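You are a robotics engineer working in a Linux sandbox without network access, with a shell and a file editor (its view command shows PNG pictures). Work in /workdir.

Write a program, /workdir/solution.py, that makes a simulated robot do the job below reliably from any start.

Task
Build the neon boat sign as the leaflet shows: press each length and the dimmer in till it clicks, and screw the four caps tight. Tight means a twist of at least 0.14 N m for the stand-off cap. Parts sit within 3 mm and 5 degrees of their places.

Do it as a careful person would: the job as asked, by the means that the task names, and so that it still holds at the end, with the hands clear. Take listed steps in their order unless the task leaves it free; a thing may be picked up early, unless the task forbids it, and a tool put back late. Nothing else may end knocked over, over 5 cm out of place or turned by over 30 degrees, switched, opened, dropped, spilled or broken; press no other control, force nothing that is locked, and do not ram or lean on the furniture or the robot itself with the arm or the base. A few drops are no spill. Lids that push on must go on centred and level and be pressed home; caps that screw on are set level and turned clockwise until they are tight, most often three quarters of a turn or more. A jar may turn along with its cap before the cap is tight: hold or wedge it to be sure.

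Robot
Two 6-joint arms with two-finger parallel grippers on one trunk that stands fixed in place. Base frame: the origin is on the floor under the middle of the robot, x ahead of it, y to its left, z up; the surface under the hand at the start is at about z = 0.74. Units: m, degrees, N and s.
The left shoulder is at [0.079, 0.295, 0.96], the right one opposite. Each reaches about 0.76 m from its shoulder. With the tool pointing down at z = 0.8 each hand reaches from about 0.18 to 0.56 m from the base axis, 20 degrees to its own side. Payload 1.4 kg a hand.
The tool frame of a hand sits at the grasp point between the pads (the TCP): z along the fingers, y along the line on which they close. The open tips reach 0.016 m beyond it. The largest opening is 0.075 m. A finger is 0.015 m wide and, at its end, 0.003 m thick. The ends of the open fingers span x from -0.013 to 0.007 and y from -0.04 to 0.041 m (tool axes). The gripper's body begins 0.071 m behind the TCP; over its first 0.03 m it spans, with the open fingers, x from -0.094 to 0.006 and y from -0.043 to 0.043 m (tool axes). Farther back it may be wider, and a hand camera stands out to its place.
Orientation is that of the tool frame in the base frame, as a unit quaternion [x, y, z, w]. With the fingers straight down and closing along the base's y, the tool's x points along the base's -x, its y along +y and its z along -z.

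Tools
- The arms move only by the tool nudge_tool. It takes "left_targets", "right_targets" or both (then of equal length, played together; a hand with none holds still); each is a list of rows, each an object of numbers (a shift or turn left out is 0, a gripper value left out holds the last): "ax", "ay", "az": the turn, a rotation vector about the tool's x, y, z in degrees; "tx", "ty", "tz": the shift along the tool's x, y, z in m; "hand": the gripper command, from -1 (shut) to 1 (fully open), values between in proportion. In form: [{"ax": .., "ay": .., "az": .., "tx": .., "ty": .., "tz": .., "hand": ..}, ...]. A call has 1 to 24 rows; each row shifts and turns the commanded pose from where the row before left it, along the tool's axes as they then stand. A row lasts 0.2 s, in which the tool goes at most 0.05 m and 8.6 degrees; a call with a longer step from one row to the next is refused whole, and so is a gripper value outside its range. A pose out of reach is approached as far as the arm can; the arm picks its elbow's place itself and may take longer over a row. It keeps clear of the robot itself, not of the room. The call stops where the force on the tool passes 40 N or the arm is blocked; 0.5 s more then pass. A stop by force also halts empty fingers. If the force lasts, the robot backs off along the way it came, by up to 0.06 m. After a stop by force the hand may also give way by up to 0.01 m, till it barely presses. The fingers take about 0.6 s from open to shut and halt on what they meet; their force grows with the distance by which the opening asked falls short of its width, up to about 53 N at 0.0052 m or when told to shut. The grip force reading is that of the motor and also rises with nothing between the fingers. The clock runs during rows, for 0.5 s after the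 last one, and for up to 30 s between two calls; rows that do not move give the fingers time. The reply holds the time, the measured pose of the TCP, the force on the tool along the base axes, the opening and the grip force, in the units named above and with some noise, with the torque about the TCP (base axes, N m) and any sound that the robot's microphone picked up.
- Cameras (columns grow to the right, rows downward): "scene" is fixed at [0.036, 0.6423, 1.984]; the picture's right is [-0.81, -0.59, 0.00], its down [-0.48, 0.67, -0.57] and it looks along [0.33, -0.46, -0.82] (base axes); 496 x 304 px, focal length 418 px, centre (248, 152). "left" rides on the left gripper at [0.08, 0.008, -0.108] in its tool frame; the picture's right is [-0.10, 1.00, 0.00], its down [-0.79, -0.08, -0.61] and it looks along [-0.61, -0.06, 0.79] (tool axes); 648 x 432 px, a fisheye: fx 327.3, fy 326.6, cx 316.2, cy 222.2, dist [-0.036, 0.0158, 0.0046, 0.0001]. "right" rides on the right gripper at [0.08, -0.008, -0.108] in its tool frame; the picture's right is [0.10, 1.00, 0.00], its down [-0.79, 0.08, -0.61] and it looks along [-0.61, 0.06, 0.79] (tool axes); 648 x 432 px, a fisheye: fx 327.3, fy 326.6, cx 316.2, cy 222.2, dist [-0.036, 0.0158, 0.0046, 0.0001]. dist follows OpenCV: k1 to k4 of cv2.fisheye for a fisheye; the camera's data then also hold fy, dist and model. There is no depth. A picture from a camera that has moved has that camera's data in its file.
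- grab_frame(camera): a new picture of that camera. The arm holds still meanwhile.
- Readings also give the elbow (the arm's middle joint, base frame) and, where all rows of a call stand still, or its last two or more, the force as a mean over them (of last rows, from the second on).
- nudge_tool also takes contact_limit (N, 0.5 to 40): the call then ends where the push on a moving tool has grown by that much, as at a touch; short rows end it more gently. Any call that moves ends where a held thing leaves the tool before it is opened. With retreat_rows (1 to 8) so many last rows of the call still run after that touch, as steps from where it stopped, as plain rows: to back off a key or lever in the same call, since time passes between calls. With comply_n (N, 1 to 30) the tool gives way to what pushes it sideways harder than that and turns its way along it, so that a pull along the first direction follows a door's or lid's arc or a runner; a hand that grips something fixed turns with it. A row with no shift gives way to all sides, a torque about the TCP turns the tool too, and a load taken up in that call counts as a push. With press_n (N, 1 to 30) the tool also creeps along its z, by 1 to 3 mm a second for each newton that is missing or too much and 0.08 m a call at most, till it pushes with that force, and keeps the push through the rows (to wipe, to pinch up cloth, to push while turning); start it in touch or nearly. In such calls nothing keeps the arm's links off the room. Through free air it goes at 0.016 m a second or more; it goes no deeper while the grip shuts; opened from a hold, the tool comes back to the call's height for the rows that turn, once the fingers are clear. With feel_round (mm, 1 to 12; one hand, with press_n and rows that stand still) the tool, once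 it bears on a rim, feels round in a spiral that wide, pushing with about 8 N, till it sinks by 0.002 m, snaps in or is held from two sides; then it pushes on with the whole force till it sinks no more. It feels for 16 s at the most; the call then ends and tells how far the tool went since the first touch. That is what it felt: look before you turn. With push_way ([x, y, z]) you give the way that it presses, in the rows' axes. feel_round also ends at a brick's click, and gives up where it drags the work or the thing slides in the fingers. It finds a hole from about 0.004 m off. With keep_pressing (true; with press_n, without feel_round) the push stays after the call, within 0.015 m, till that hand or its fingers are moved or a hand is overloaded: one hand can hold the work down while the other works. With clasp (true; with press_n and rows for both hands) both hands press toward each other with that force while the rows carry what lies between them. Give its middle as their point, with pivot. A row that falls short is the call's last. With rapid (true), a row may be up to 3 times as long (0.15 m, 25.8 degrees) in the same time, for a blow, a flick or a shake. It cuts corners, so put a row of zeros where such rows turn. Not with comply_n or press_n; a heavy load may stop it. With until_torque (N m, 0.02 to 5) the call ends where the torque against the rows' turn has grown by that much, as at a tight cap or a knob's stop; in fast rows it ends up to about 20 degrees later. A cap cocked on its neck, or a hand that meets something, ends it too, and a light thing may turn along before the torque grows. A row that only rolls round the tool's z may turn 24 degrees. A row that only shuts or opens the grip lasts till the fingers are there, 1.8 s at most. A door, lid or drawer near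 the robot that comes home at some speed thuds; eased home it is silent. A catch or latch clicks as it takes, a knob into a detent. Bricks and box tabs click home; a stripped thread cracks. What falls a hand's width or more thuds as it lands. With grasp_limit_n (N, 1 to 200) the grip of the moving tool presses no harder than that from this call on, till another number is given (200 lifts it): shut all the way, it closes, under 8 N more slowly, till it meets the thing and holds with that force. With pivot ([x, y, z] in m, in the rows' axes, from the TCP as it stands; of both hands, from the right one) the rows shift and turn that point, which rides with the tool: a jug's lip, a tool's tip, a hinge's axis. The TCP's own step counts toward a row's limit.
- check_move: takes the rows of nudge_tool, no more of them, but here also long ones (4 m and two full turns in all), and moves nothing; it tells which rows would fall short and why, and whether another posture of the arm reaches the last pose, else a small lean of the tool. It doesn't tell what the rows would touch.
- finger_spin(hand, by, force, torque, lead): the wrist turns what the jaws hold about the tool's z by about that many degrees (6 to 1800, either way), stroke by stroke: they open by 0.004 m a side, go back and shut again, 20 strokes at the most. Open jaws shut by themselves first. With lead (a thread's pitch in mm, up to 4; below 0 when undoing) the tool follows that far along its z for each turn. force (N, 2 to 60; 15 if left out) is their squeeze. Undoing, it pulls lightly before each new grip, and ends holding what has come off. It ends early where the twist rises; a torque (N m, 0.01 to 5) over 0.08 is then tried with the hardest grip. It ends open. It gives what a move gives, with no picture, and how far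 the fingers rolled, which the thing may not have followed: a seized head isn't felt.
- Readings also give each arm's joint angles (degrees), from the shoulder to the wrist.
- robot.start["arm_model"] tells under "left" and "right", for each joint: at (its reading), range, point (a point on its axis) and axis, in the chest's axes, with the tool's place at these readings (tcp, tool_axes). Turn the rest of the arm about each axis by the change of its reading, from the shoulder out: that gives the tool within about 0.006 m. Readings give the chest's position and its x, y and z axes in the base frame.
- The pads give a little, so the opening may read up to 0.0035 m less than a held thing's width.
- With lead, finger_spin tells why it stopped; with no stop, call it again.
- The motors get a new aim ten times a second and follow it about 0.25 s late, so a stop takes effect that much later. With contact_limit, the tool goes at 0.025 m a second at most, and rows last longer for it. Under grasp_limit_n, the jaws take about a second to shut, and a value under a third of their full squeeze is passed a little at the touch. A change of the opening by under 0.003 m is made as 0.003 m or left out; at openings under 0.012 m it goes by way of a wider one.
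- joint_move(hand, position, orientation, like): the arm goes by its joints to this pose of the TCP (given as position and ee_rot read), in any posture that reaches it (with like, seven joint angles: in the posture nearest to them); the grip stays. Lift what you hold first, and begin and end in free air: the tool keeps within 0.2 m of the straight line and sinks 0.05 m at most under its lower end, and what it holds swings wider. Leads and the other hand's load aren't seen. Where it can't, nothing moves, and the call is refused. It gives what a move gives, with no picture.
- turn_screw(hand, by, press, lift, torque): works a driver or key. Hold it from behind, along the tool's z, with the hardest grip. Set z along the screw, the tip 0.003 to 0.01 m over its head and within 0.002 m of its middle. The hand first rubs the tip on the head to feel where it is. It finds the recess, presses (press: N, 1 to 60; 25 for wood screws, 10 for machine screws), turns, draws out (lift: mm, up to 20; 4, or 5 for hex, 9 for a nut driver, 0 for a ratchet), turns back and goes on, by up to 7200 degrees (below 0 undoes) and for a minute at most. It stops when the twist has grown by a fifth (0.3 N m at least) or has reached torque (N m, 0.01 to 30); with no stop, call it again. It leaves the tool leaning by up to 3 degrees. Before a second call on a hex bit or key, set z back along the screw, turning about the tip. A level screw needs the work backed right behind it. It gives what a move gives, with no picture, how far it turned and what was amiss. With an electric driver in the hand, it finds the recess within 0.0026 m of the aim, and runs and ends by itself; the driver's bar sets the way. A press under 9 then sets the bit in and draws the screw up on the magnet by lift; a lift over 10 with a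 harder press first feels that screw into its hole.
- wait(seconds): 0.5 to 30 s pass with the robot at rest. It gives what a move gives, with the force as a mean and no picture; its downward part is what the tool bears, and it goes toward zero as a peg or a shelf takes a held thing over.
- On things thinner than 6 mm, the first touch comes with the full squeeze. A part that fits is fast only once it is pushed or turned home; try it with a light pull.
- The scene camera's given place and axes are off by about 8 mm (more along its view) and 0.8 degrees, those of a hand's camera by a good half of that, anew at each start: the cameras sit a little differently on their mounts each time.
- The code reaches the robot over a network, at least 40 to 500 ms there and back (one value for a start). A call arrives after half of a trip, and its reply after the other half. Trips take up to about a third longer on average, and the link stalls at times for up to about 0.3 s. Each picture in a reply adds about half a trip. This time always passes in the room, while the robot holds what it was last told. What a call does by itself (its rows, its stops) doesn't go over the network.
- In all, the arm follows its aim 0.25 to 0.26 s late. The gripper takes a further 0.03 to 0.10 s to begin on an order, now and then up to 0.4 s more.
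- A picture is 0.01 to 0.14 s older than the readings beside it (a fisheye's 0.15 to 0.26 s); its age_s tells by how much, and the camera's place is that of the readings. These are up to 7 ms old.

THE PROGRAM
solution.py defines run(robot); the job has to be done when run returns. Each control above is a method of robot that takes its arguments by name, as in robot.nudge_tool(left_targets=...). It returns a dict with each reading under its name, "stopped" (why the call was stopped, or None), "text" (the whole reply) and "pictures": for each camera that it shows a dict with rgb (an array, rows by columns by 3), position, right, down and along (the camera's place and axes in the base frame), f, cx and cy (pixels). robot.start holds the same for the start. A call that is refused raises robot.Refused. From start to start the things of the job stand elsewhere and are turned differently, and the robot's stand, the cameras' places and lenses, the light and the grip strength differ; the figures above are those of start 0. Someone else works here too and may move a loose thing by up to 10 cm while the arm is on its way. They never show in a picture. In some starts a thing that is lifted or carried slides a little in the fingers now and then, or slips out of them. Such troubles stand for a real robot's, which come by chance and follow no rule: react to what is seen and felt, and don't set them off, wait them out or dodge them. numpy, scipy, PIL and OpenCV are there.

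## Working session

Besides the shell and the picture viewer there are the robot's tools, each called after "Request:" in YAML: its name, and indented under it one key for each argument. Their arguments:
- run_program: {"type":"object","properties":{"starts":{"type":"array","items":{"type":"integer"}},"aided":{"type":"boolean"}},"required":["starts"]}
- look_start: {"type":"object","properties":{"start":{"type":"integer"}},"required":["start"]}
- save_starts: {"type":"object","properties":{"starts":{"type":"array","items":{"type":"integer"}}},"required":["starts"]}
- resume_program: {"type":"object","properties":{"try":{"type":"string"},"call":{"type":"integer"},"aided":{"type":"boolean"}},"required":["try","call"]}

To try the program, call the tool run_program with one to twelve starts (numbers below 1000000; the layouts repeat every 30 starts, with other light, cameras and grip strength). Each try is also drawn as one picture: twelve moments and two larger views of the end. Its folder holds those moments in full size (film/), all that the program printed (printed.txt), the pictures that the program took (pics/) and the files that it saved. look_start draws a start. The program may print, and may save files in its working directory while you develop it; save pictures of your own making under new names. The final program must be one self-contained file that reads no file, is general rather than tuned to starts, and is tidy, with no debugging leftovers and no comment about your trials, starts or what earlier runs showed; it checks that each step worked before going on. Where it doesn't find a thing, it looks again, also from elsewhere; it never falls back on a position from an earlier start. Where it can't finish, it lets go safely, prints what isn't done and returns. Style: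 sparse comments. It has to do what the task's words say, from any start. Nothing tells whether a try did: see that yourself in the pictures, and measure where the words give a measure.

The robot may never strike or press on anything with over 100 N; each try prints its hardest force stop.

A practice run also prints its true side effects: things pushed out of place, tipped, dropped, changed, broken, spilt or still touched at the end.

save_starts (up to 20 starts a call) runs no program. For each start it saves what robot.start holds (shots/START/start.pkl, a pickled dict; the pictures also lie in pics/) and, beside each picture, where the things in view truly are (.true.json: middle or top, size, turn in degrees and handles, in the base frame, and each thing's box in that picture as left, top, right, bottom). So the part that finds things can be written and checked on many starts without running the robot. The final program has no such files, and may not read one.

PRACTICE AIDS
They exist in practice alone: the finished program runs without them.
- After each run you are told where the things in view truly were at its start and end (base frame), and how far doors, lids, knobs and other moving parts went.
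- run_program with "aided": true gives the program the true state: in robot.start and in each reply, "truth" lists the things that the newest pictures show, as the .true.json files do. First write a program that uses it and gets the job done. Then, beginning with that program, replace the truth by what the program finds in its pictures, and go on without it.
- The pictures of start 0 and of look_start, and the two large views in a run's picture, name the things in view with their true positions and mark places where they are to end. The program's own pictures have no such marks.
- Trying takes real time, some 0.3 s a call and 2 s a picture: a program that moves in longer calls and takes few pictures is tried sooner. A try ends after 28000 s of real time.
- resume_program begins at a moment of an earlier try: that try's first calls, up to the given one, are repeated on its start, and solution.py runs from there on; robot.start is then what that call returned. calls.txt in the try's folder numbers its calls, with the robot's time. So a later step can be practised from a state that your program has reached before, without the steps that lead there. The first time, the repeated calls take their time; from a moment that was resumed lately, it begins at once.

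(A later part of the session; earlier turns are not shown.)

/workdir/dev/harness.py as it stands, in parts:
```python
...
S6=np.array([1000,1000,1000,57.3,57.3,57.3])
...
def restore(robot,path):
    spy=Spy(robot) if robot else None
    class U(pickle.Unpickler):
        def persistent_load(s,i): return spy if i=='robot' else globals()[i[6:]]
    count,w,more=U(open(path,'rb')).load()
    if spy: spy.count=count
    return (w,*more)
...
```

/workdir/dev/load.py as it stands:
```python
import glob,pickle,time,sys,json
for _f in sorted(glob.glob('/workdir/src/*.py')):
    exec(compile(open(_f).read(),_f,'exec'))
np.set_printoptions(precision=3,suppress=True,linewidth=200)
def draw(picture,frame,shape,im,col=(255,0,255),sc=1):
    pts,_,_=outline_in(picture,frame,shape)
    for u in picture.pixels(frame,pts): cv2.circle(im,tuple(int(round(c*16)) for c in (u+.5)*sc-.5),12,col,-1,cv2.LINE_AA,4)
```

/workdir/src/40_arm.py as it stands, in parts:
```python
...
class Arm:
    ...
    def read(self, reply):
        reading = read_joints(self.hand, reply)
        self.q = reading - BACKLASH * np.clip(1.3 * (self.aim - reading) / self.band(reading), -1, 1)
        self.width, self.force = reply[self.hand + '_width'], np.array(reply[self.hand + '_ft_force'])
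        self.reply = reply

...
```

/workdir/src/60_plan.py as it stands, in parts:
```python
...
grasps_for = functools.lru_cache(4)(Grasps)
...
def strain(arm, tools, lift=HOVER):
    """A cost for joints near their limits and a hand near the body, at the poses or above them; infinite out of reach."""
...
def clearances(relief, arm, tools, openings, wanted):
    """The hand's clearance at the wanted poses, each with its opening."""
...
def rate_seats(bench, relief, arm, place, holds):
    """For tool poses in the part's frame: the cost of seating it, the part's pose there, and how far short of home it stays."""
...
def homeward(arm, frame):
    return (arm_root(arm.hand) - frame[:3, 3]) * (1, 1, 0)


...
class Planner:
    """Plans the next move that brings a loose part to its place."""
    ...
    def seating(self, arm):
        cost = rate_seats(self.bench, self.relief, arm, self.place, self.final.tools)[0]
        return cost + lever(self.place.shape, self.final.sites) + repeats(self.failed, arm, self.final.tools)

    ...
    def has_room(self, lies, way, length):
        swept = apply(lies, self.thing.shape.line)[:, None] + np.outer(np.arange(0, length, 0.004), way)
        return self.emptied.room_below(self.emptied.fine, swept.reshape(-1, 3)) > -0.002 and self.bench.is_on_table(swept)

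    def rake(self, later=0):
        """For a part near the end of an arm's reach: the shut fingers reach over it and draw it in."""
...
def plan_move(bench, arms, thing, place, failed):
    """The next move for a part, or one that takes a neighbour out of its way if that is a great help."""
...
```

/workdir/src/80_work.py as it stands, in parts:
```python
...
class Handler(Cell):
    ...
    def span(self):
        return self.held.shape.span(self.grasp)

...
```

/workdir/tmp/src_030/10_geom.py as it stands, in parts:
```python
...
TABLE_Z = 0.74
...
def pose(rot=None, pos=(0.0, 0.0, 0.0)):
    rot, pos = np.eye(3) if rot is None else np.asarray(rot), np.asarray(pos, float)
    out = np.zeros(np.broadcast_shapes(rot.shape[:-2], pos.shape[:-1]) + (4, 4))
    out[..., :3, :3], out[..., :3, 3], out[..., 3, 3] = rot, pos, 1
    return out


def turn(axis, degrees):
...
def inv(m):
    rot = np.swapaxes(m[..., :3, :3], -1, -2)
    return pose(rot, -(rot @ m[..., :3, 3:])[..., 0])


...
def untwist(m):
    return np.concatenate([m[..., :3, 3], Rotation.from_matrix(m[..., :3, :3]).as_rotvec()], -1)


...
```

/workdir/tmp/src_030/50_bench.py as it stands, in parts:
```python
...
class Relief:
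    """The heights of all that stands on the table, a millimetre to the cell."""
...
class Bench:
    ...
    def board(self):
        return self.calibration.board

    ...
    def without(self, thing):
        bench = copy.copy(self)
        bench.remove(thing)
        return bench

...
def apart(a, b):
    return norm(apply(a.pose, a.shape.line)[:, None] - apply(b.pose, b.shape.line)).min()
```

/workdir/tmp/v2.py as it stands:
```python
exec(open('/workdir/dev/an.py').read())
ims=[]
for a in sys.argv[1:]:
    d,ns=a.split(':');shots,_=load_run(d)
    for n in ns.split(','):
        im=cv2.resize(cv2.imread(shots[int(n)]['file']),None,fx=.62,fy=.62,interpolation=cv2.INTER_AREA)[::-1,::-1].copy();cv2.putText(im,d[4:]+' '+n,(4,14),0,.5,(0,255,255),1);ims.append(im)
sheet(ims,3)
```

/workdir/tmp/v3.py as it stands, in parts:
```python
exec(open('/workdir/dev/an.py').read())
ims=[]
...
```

```bash
cd /workdir; cat > tmp/np.py <<'E'
exec(open('/workdir/dev/an.py').read())
for run,ck in (('030_start4','c145'),('030_start5','c99'),('030_start0','c233'),('030_start0','c239'),('030_start22','c55')):
    job,=restore(None,f'/workdir/runs/{run}/ck_{ck}.pkl')
    place=[p for p in job.bench.places if p.shape.name=='pennant'][0];th=[t for t in job.bench.things if t.shape.name=='pennant'][0]
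    arms=list(job.arms.values())
    print(run,th.pose[:3,3],'side' if th.shape is not place.shape else 'up',untwist(inv(job.bench.board@place.seat)@th.pose)*S6)
    pl=Planner(job.bench,arms,th,place,[])
    g=grasps_for(th.shape,True)
    for arm,p in zip(arms,pl.picks):
        st=strain(arm,th.pose@g.tools);ok=np.isfinite(st)
        room=clearances(pl.relief,arm,th.pose@g.tools,g.opening,ok)
        ends=th.shape.span(g.squared)>.02
        print('  ',arm.hand,'reach',ok.sum(),'ends',(ok&ends).sum(),'free',np.isfinite(p).sum(),'best %.1f'%p.min(),'room across %.1f ends %.1f'%(1000*room[~ends].max(),1000*room[ends].max()),'seat',pl.seat_costs[arm].min().round(1))
    t=time.time();m=plan_move(job.bench,arms,th,place,[]);print('  ->',m and (m.kind,m.thing.shape.name,m.cost,m.arm.hand,m.hold[:3,3]*1000),time.time()-t)
E
python3 tmp/np.py
```

```text
030_start4 [ 0.6  -0.03  0.77] up [ 3.38 -1.03  3.67 -3.38 -6.73 -3.67]
   left reach 3147 ends 1533 free 1329 best 2.5 room across 13.4 ends 14.0 seat inf
   right reach 3140 ends 1250 free 2309 best 2.3 room across 12.6 ends 14.2 seat inf
  -> None 0.8870339393615723
030_start5 [ 0.42 -0.18  0.77] up [-3.62 -0.41  3.2  -1.35  5.03  4.45]
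   left reach 5358 ends 2118 free 2228 best 2.1 room across 11.9 ends 14.0 seat inf
   right reach 15695 ends 5042 free 7868 best 0.0 room across 11.9 ends 13.9 seat inf
  -> None 0.7463991641998291
030_start0 [ 0.61 -0.04  0.77] up [11.68  1.27  3.68  0.45 -8.02 -4.12]
   left reach 3879 ends 1712 free 1293 best 1.5 room across 12.7 ends 13.0 seat 19.1
   right reach 3120 ends 1392 free 2004 best 1.7 room across 13.1 ends 12.9 seat 22.6
  -> ('carry', 'pennant', np.float64(24.190942390649226), 'left', array([-0.  , -6.57, 20.51])) 1.1908583641052246
030_start0 [ 0.61 -0.03  0.77] side [  9.09   0.06   5.16 -19.13  -2.53 176.72]
   left reach 2208 ends 995 free 385 best 2.0 room across 11.8 ends 8.4 seat 25.6
   right reach 1183 ends 681 free 560 best 3.8 room across 13.4 ends 6.4 seat inf
  -> ('carry', 'pennant', np.float64(5.6277119758484115), 'left', array([-1.07,  6.02, 22.12])) 0.9197351932525635
030_start22 [0.74 0.15 0.74] side [-295.22  102.17  -28.5     0.      0.    -40.24]
   left reach 6 ends 6 free 0 best inf room across -1000.0 ends -13.3 seat inf
   right reach 0 ends 0 free 0 best inf room across -1000.0 ends -1000.0 seat 4.0
  -> None 1.4417130947113037
```

```bash
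cd /workdir; python3 - <<'E'
from dev.sub import sub
sub('/workdir/src/60_plan.py',"cost = rate_seats(self.bench, self.relief, arm, self.place, self.final.tools)[0]","cost = rate_seats(self.bench, self.emptied, arm, self.place, self.final.tools)[0]")
E
cat > tmp/np2.py <<'E'
exec(open('/workdir/dev/an.py').read())
job,=restore(None,f'/workdir/runs/030_start22/ck_c55.pkl')
b=job.bench
place=[p for p in b.places if p.shape.name=='pennant'][0];th=[t for t in b.things if t.shape.name=='pennant'][0]
arms=list(job.arms.values())
print([(t.shape.name,round(apart(t,th),3)) for t in b.things if apart(t,th)<.15])
for bench in (b,b.without([t for t in b.things if t.shape.name=='long gleam'][0])):
    pl=Planner(bench,arms,th,place,[]);m=pl.rake();print(m and m.cost)
    home=homeward(arms[0],th.pose)
    for heading in (0,-18,18,-36,36):
        outward=turn(2,np.degrees(np.arctan2(-home[1],-home[0]))+heading)
        print(heading,[pl.has_room(th.pose,-outward[:,0],d+.022) for d in (.07,.055,.04,.025)])
r=Relief(b);im=np.uint8(((r.fine-TABLE_Z)*8000).clip(0,255));im=cv2.cvtColor(im,cv2.COLOR_GRAY2BGR)
bare=cv2.resize(np.uint8(b.bare),None,fx=3,fy=3,interpolation=cv2.INTER_NEAREST);im[...,1]=np.maximum(im[...,1],bare*70)
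cv2.imwrite('tmp/m2.png',cv2.resize(im[700:1300,250:].transpose(1,0,2)[::-1,::-1],None,fx=1.2,fy=1.2))
print(arms[0].errors.round(3))
E
python3 tmp/np2.py; python3 tmp/v2.py 030_start22:20,21,22; python3 -c "
import cv2,numpy as np
a=cv2.imread('/workdir/tmp/m.png');b=cv2.imread('/workdir/tmp/m2.png');b=np.pad(b,((0,0),(0,a.shape[1]-b.shape[1]),(0,0)));cv2.imwrite('/workdir/tmp/m.png',np.vstack([a,b]))"
```

```text
[('mainsail', np.float64(0.129)), ('pennant', np.float64(0.0)), ('long gleam', np.float64(0.036))]
None
0 [np.False_, np.False_, np.False_, np.False_]
-18 [np.False_, np.False_, np.False_, np.False_]
18 [np.False_, np.False_, np.False_, np.False_]
-36 [np.False_, np.False_, np.False_, np.False_]
36 [np.True_, np.True_, np.True_, np.True_]
None
0 [np.True_, np.True_, np.True_, np.True_]
-18 [np.True_, np.True_, np.True_, np.True_]
18 [np.True_, np.True_, np.True_, np.True_]
-36 [np.True_, np.True_, np.True_, np.True_]
36 [np.True_, np.True_, np.True_, np.True_]
[-0.11  0.09 -0.05 -4.07  0.56  0.01 -0.01  0.   -0.    0.   -0.01 -0.   -0.    0.   -0.    0.   -0.   -0.  ]
```

View /workdir/tmp/m.png

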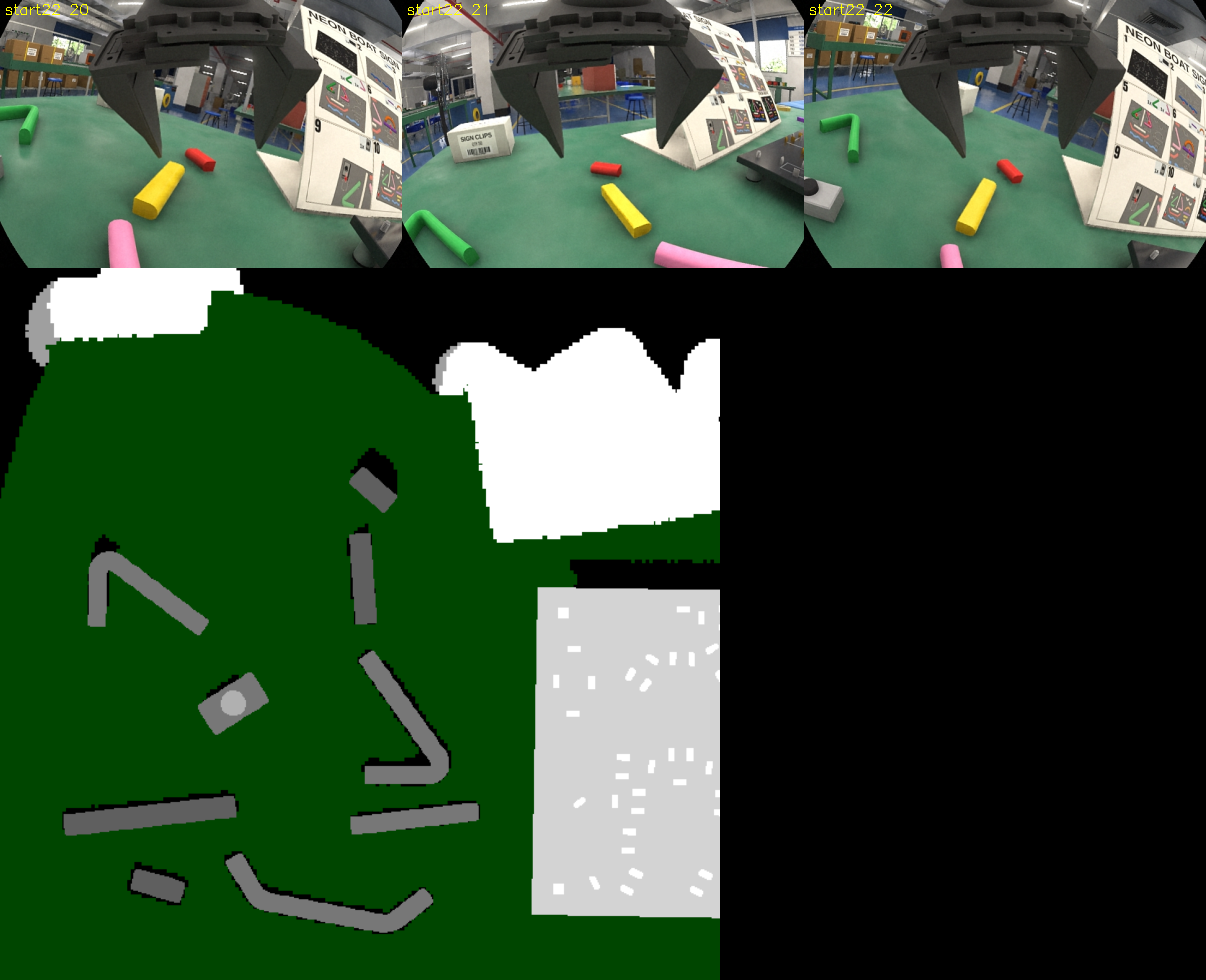

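```bash
cd /workdir; ls; wc -l src/*; cat dev/x14.py; cat dev/x12.py
```

```text
__pycache__
dev
pics
runs
shots
solution.py
src
start0
tmp
   177 src/10_geom.py
   164 src/20_shapes.py
   459 src/30_vision.py
   303 src/40_arm.py
   180 src/50_bench.py
   348 src/60_plan.py
   161 src/70_hands.py
   429 src/80_work.py
   113 src/85_caps.py
   169 src/90_job.py
  2503 total
class Enough(Exception): pass
KEYS={}
for _s in range(40):
    _d=pickle.load(open('/workdir/shots/%d/start.pkl'%_s,'rb'));KEYS[(*np.round(_d['left_position'],4),*np.round(_d['right_position'],4))]=_s
del _d
R=' r2 r3 r4 r7 r9 r10'
PLAN={4:'n4 n8'+R,13:'n4'+R,17:'n2 n7 n4'+R,19:'n7'+R,22:'n4'+R,26:'n9 n12'+R,0:'n4'+R,11:'n4 n10'+R,5:'n4'+R,7:'n4'+R,14:'n0'+R,9:'n4'+R}
_adv=Job.advance
def advance(job,places):
    if job.robot.time>job.limit or open('log.txt').read().count('TROUBLE')>14: raise Enough
    if job.mode=='r' and all(t.shape is t.shape.upright for t in job.bench.things if t.shape.upright is places[0].shape): raise Lost('rolled')
    checkpoint(job,'c%d'%job.robot.count)
    _adv(job,places)
Job.advance=advance
COUNT=[0]
_roll=Handler.roll_over
def roll_over(self, move):
    var=COUNT[0]%3;COUNT[0]+=1
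    log('  ROLLVAR',var,move.thing.shape.name,move.arm.hand,'pitch %.0f roll %.0f'%(np.degrees(np.arctan2(move.hold[2,0],-move.hold[2,2])),np.degrees(np.arcsin(move.hold[2,1]))))
    move.hold=shifted(move.hold,(0,-.0012*var,0));_roll(self,move)
Handler.roll_over=roll_over
@guarded
def run(robot):
    k=np.r_[robot.start['left_position'],robot.start['right_position']];s=KEYS[min(KEYS,key=lambda a:norm(k-a))];log('start',s)
    robot=Spy(robot);job=Job(robot);job.survey();checkpoint(job,'survey');job.limit=660;COUNT[0]=s
    log('THINGS',[(t.shape.name,t.pose[:2,3].round(3).tolist()) for t in job.bench.things])
    G=groups(job)
    if s in (19,22): globals()["RAKING"]=2
    try:
        for item in PLAN[s].split():
            job.mode,i=item[0],int(item[1:])
            job.fill(G[i])
    except Enough: pass
    log('END',robot.time,[(p.shape.name,p.state) for p in job.bench.places if p.state!='empty'])
_adv=Job.advance
class Enough(Exception): pass
def advance(job,places):
    if job.robot.time>2700 or open('log.txt').read().count('TROUBLE')>30: raise Enough
    if places[0].shape is not getattr(job,'ck_shape',None) or len(places)!=job.ck_n: checkpoint(job,'c%d'%job.robot.count)
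    job.ck_shape,job.ck_n=places[0].shape,len(places)
    _adv(job,places)
Job.advance=advance
_survey=Job.survey
def survey(job):
    _survey(job);log('THINGS',[(t.shape.name,t.pose[:2,3].round(3).tolist()) for t in job.bench.things],'board',job.bench.board[:2,3],'%.0f'%yaw_of(job.bench.board))
Job.survey=survey
_run=run
@guarded
def run(robot):
    log('key',round(robot.start['left_position'][0],4));spy=Spy(robot);_run(spy);log('END',spy.time,spy.count)
```

```bash
cd /workdir; cat src/10_geom.py src/20_shapes.py
```

```text
"""Builds the neon boat sign with two arms, working from the hand cameras."""
import contextlib
import copy
import functools
import itertools
import re

import cv2
import numpy as np
from scipy.spatial.transform import Rotation

TABLE_Z = 0.74
BOARD_Z = 0.7665
UP = np.array([0.0, 0.0, 1.0])
DOWN = np.diag([-1.0, 1.0, -1.0])
SIDE = {'left': 1, 'right': -1}


class Trouble(Exception):
    """A step did not work out; it may be tried again."""


# ---------------------------------------------------------------- geometry

def pose(rot=None, pos=(0.0, 0.0, 0.0)):
    rot, pos = np.eye(3) if rot is None else np.asarray(rot), np.asarray(pos, float)
    out = np.zeros(np.broadcast_shapes(rot.shape[:-2], pos.shape[:-1]) + (4, 4))
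    out[..., :3, :3], out[..., :3, 3], out[..., 3, 3] = rot, pos, 1
    return out


def turn(axis, degrees):
    a = np.radians(degrees)
    i, j = (axis + 1) % 3, (axis + 2) % 3
    out = np.zeros(np.shape(a) + (3, 3))
    out[..., axis, axis] = 1
    out[..., i, i] = out[..., j, j] = np.cos(a)
    out[..., j, i], out[..., i, j] = np.sin(a), -np.sin(a)
    return out


def inv(m):
    rot = np.swapaxes(m[..., :3, :3], -1, -2)
    return pose(rot, -(rot @ m[..., :3, 3:])[..., 0])


def apply(m, points):
    points = np.asarray(points, float)
    if m.ndim == 2:
        return points @ m[:3, :3].T + m[:3, 3]
    return points @ np.swapaxes(m[..., :3, :3], -1, -2) + m[..., None, :3, 3]


def twist(x):
    return pose(Rotation.from_rotvec(x[3:]).as_matrix(), x[:3])


def untwist(m):
    return np.concatenate([m[..., :3, 3], Rotation.from_matrix(m[..., :3, :3]).as_rotvec()], -1)


def shifted(m, offset):
    out = np.array(m)
    out[..., :3, 3] += offset
    return out


def flat_pose(x, y, z, yaw):
    return pose(turn(2, yaw), np.stack(np.broadcast_arrays(x, y, z), -1))


def yaw_of(m):
    return np.degrees(np.arctan2(m[..., 1, 0], m[..., 0, 0]))


def unit(v):
    return v / np.maximum(np.linalg.norm(v, axis=-1, keepdims=True), 1e-12)


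def norm(v):
    return np.linalg.norm(v, axis=-1)


def angle_between(a, b):
    return np.degrees(np.arccos(np.clip(np.sum(unit(a) * unit(b), -1), -1, 1)))


def blend(a, b, count):
    """Poses on the straight way from a to b, without a."""
    t = np.arange(1, count + 1)[:, None] / count
    spin = untwist(inv(a) @ b)[3:]
    return pose(a[:3, :3] @ Rotation.from_rotvec(spin * t).as_matrix(), a[:3, 3] + t * (b[:3, 3] - a[:3, 3]))


def grid(*axes):
    return np.stack(np.meshgrid(*axes, indexing='ij'), -1).reshape(-1, len(axes))


# ---------------------------------------------------------------- kinematics

JOINT_AXES = (2, 1, 1, 1, 2, 0)
LINKS = ((0.02, 0, 0), (0, 0, 0.264), (0.245, 0, 0.06), (0.0741, 0, 0), (0, 0, 0))
FLANGE = pose([[0, 0, 1], [0, 1, 0], [-1, 0, 0]], (0.1663, 0, -0.044))
LINK_MASSES = ((1, 1.47, (0, 0, 0.13)), (2, 0.98, (0.12, 0, 0.055)), (3, 0.47, (0.055, 0, 0.03)),
               (4, 0.4, (0, 0, 0)), (5, 0.75, (0.07, 0, -0.01)))
HAND_BALLS = np.array([(0.063, 0, -0.115, 0.039), (-0.03, 0, -0.057, 0.08)])  # centre and radius
BASE_CORNER = (0.158, 0.425, 0.845)


def arm_root(hand):
    return np.array([0.06, 0.3 * SIDE[hand], 0.96])


def link_frames(hand, q):
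    frames = [pose(turn(2, q[..., 0]), arm_root(hand))]
    for j in range(1, 6):
        frames.append(frames[-1] @ pose(turn(JOINT_AXES[j], q[..., j]), LINKS[j - 1]))
    return frames


def forward(hand, q):
    return link_frames(hand, q)[-1] @ FLANGE


def inverse(hand, m):
    """Joint angles for tool poses; NaN where the arm is too short."""
    rot = m[..., :3, :3]
    wrist = m[..., :3, 3] - 0.1663 * rot[..., 2] - 0.044 * rot[..., 0] - arm_root(hand)
    q1 = np.degrees(np.arctan2(wrist[..., 1], wrist[..., 0]))
    local = turn(2, -q1) @ rot
    q5 = np.degrees(np.arcsin(np.clip(local[..., 1, 2], -1, 1)))
    pitch = np.arctan2(-local[..., 2, 2], local[..., 0, 2])
    rest = turn(2, -q5) @ turn(1, -np.degrees(pitch)) @ local
    q6 = np.degrees(np.arctan2(rest[..., 2, 1], rest[..., 1, 1]))
    out = np.hypot(wrist[..., 0], wrist[..., 1]) - 0.02 - 0.0741 * np.cos(pitch)
    high = wrist[..., 2] + 0.0741 * np.sin(pitch)
    a, b, d = 0.264, np.hypot(0.245, 0.06), np.hypot(out, high)
    with np.errstate(invalid='ignore'):
        q2 = np.degrees(np.arctan2(out, high) - np.arccos((a * a + d * d - b * b) / (2 * a * d)))
        q3 = np.degrees(np.pi / 2 - np.arccos((a * a + b * b - d * d) / (2 * a * b)) + np.arctan2(0.06, 0.245))
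    return np.stack([q1, q2, q3, np.degrees(pitch) - q2 - q3, q5, q6], -1)


def jacobian(hand, q, point=None):
    """Rows: shift of the point (m) and turn (rad) for one radian of each joint."""
    frames = link_frames(hand, q)
    point = (frames[-1] @ FLANGE)[..., :3, 3] if point is None else point
    axes = [f[..., :3, a] for f, a in zip(frames, JOINT_AXES)]
    return np.stack([np.concatenate([np.cross(a, point - f[..., :3, 3]), a], -1) for a, f in zip(axes, frames)], -1)


def off_body(hand, q):
    """The room between the hand and the robot's base or the arm's post, as the robot itself reckons it."""
    balls = apply(forward(hand, q), HAND_BALLS[:, :3])
    base, post = norm((abs(balls) - BASE_CORNER).clip(0)), norm(balls[..., :2] - arm_root(hand)[:2]) - 0.053
    return (np.minimum(base, post) - HAND_BALLS[:, 3]).min(-1)


def weight_torque(hand, q):
    frames = link_frames(hand, q)
    torque, mass, moment = np.zeros(np.shape(q)), 0.0, 0.0
    for j, m, centre in LINK_MASSES[::-1]:
        mass += m
        moment = moment + m * (frames[j][..., :3, :3] @ np.array(centre, float) + frames[j][..., :3, 3])
        lever, axis = moment - mass * frames[j][..., :3, 3], frames[j][..., :3, JOINT_AXES[j]]
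        torque[..., j] = 9.81 * (lever[..., 0] * axis[..., 1] - lever[..., 1] * axis[..., 0])
    return torque


def read_joints(hand, reply):
    """Joint readings, sharpened by the finer reading of the tool's position."""
    j, side = reply[hand + '_joint angles'], SIDE[hand]
    q = np.array([-side * j[0], j[1], j[3] - 90, j[4], side * (j[5] - 90), -side * j[6]])
    jac = np.radians(jacobian(hand, q)[:3])
    miss = np.array(reply[hand + '_position']) - forward(hand, q)[:3, 3]
    return q + jac.T @ np.linalg.solve(jac @ jac.T + np.eye(3) * 0.002 ** 2, miss)

# ---------------------------------------------------------------- the kit (mm; board: x right, y up)

MM = 0.001
BOARD_HALF = np.array([0.18, 0.135])
CLIP_HEIGHT, SEAT_HEIGHT = 0.0105, 0.002
STUDS = grid((160, -160), (-115, 115))
D_SECTION = np.array([(-6, 4.5), (-6, 0), (-2, 0), (2, 0), (6, 0), (6, 4.5)]
                     + [(6 * np.cos(a), 9 + 6 * np.sin(a)) for a in np.linspace(0, np.pi, 9)]) * MM


def resample(line, step):
    run = np.concatenate([[0], np.cumsum(norm(np.diff(line, axis=0)))])
    at = np.linspace(0, run[-1], max(int(round(run[-1] / step)), 1) + 1)
    return np.stack([np.interp(at, run, column) for column in line.T], 1)


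def filleted(corners, radius):
    corners = np.array(corners, float)
    out = [corners[0]]
    for a, b, c in zip(corners, corners[1:], corners[2:]):
        u, v = unit(a - b), unit(c - b)
        half = np.arccos(u @ v) / 2
        centre = b + unit(u + v) * radius / np.sin(half)
        spokes = [b + w * radius / np.tan(half) - centre for w in (u, v)]
        out += list(centre + radius * unit(np.linspace(*spokes, 16)))
    return np.array(out + [corners[-1]])


def tangents(line):
    return unit(np.gradient(line, axis=0))


def sweep(line, section):
    across = np.cross(UP, tangents(line))
    return line[:, None] + across[:, None] * section[:, :1] + UP * section[:, 1:]


def in_view(eye, points, cores, lead=0.012):
    """Whether the rays to the points pass by the lengths with these cores, as far as they lie by the lead before them."""
    along = unit(points - eye) @ (cores - eye).T
    return ~np.any((norm(cores - eye) ** 2 - along ** 2 < 0.006 ** 2) & (along < norm(points - eye)[:, None] - lead), 1)


class Shape:
    """A solid made of rings, resting on z = 0, with the line along which it can be gripped."""

    def __init__(self, name, colour, rings, line, width, turns=(0,)):
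        self.name, self.colour, self.rings, self.line, self.width, self.turns = name, colour, rings, line, width, turns
        self.points = rings.reshape(-1, 3)
        self.height, self.radius = self.points[:, 2].max(), norm(self.points[:, :2]).max()
        self.upright, self.on_side, self.core, self.centre = self, None, rings[2:-2].mean(1), line.mean(0)
        self.length = 0 if line[:, 1].any() else np.ptp(line[:, 0])  # of a straight part
        along, around = np.diff(rings, axis=0), np.roll(rings, -1, 1) - rings
        faces = unit(np.cross(around[:-1] + around[1:], along + np.roll(along, -1, 1)))
        edges = [(rings[:-1] + along / 2, along, faces, np.roll(faces, 1, 1))]
        for end, sign in ((0, -1), (-1, 1)):
            lid = np.broadcast_to(sign * unit(along[end].mean(0)), faces[end].shape)
            edges.append((rings[end] + around[end] / 2, around[end], faces[end], lid))
        self.edges = [np.concatenate([e[i].reshape(-1, 3) for e in edges]) for i in range(4)]
        self.end = np.repeat([0, 1, 2], [e[0].size // 3 for e in edges])

    def outline(self, eye):
        """Points of the silhouette seen from the eye, the outward directions there, and the end that each is on."""
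        at, along, first, second = self.edges
        rim = np.sum((eye - at) * first, 1) * np.sum((eye - at) * second, 1) < 0
        at, out = at[rim], unit(np.cross(along[rim], eye - at[rim]))
        out *= np.sign(np.sum(out * (first + second)[rim], 1, keepdims=True))
        free = in_view(eye, at + 0.0015 * out, self.core, -np.inf)
        return at[free], out[free], self.end[rim][free]

    def span(self, hold):
        """How far apart it holds the pads."""
        return np.where((self.length > 0) & (abs(hold[..., 0, 1]) > 0.9), self.length, self.width)[()]

    def squashed(self, grasp, scale):
        """The shape as it looks when it gives between the pads."""
        rings = apply(grasp, apply(inv(grasp), self.rings) * (1, scale, 1))
        return Shape(self.name, self.colour, rings, self.line, self.width)


def make_length(name, colour, path, turns=(0,)):
    line = resample(np.c_[path, np.zeros(len(path))] * MM, 0.004)
    shape = Shape(name, colour, sweep(line, D_SECTION), line, 0.012, turns)
    if len(path) == 2:
        foot_to_the_left = pose(turn(0, 90), (0, 0.0075, 0.006))
        shape.on_side = Shape(name, colour, apply(foot_to_the_left, shape.rings), line, 0.015)
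        shape.on_side.upright = shape
    return shape


def make_straight(name, colour, length):
    return make_length(name, colour, [(-length / 2, 0), (length / 2, 0)], (0, 180))


def make_dimmer():
    line = np.linspace((-0.025, 0, 0), (0.025, 0, 0), 13)
    section = resample(np.array([(-13, 0), (13, 0), (13, 15), (-13, 15), (-13, 0)]) * MM, 0.0041)[:-1]
    return Shape('dimmer', 'grey', sweep(line, section), line, 0.026, (0, 180))


def make_cap():
    rim = turn(2, np.arange(0, 360, 7.5)) @ (0.012, 0, 0)
    return Shape('cap', 'steel', rim + np.linspace(0, 0.012, 3)[:, None, None] * UP, np.zeros((1, 3)), 0.024, range(0, 360, 15))


def make_stud():
    rim = turn(2, np.arange(0, 360, 30)) @ (MM, 0, 0)
    rings = np.array([radius * rim + z * MM * UP for radius, z in ((3.2, -2), (3.2, 2), (3.2, 5.8), (2, 7))])
    return Shape('stud', 'steel', rings, np.zeros((1, 3)), 0.0064)


STUD = make_stud()


class Place:
    """Where a part belongs on the board, and the clips that take it."""

    def __init__(self, shape, x, y, clips=(), yaw=0):
        self.shape, self.seat = shape, flat_pose(x * MM, y * MM, SEAT_HEIGHT, yaw)
        self.clips, self.state = np.reshape(clips, (-1, 2)) * MM, 'empty'
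        self.turned, self.tries = 0, 0


def make_places():
    """The leaflet's steps, in their order."""
    u, a = np.linspace(-58, 58, 117), np.linspace(0, np.pi, 90)
    wave = make_length('wave', 'blue', np.c_[u, 4.9 * np.sin(u * np.pi / 29)], (0, 180))
    hull = make_length('hull', 'red', filleted([(-82, 15), (-56, -15), (56, -15), (82, 15)], 18))
    jib = make_length('jib', 'green', filleted([(28, 44), (-34, -44), (28, -44)], 9))
    mainsail = make_length('mainsail', 'pink', filleted([(-32, 49), (38, -49), (-32, -49)], 9))
    sun = make_length('sun', 'orange', np.c_[40 * np.cos(a), 40 * np.sin(a) - 20])
    gull = make_length('gull', 'white', filleted([(-24, 7.5), (0, -8), (24, 7.5)], 9))
    cap = make_cap()
    return [Place(wave, -70, -108, [(-29, 0), (29, 0)]), Place(wave, 70, -108, [(-29, 0), (29, 0)]),
            Place(hull, -60, -59, [(-42, -15), (42, -15)]),
            Place(make_straight('deck line', 'white', 104), -60, -41, [(-34.5, 0), (34.5, 0)]),
            Place(make_straight('mast', 'white', 140), -60, 48, [(-49, 0), (30.5, 0)], 90),
            Place(make_straight('pennant', 'red', 36), -25, 113, [(0, 0)]),
            Place(jib, -114, 32, [(17.5, 28.5), (6, -44)]),
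            Place(mainsail, -2, 37, [(-19.5, 31.5), (-7.5, -49)]),
            Place(make_straight('horizon', 'purple', 112), 108, -22, [(-28, 0), (28, 0)]),
            Place(sun, 108, 16, [(-30, 6.7), (30, 6.7)]),
            Place(make_straight('long gleam', 'yellow', 72), 108, -50, [(-24.5, 0), (24.5, 0)]),
            Place(make_straight('short gleam', 'yellow', 40), 108, -78, [(0, 0)]),
            Place(gull, 52, 100.5, [(-14.6, 1), (14.6, 1)]), Place(gull, 112, 74.4, [(-14.6, 1), (14.6, 1)]),
            Place(make_dimmer(), -150, 58, [(0, 0)], 90)] + [Place(cap, x, y, [(0, 0)]) for x, y in STUDS]


# ---------------------------------------------------------------- the hand (tool frame)

MOUNT = {'left': pose(Rotation.from_matrix([[-0.0972, -0.7871, -0.6091], [0.9953, -0.0768, -0.0596],
                                            [0.0002, -0.6121, 0.7908]]).as_matrix(), (0.0798, 0.0079, -0.1073)),
         'right': pose(Rotation.from_matrix([[0.0978, -0.787, -0.6091], [0.9952, 0.0773, 0.06],
                                             [-0.0002, -0.6121, 0.7908]]).as_matrix(), (0.0799, -0.0079, -0.1073))}
FINGER_CORNERS = np.array([
    [(5.94, 0, 16), (6.41, 2.37, 16), (6.41, 7.23, -11.49), (6.51, 23.21, -50), (-4.49, -0.82, 16), (-46.71, 1.56, -31.18)],
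    [(5.25, 0, 16), (6.62, 2.87, 16), (6.34, 7.87, -11.12), (6.62, 23.69, -50), (-4.43, -0.13, 16), (-46.81, 2.18, -31.08)]]) * MM
FINGER_RINGS = np.array([[(6.4, 0, z), (6.4, thick, z), (back, thick, z), (back, 0, z)] for z, thick, back in
                         ((16, 2.7, -4.5), (-11.3, 7.6, -29), (-31, 15.6, -47), (-50, 23.5, -52), (-71, 24, -52))]) * MM
WIDE_OPEN = 0.075


def finger(points, side, opening):
    return (points + np.array([0, opening / 2, 0])) * np.array([1, side, 1])
```

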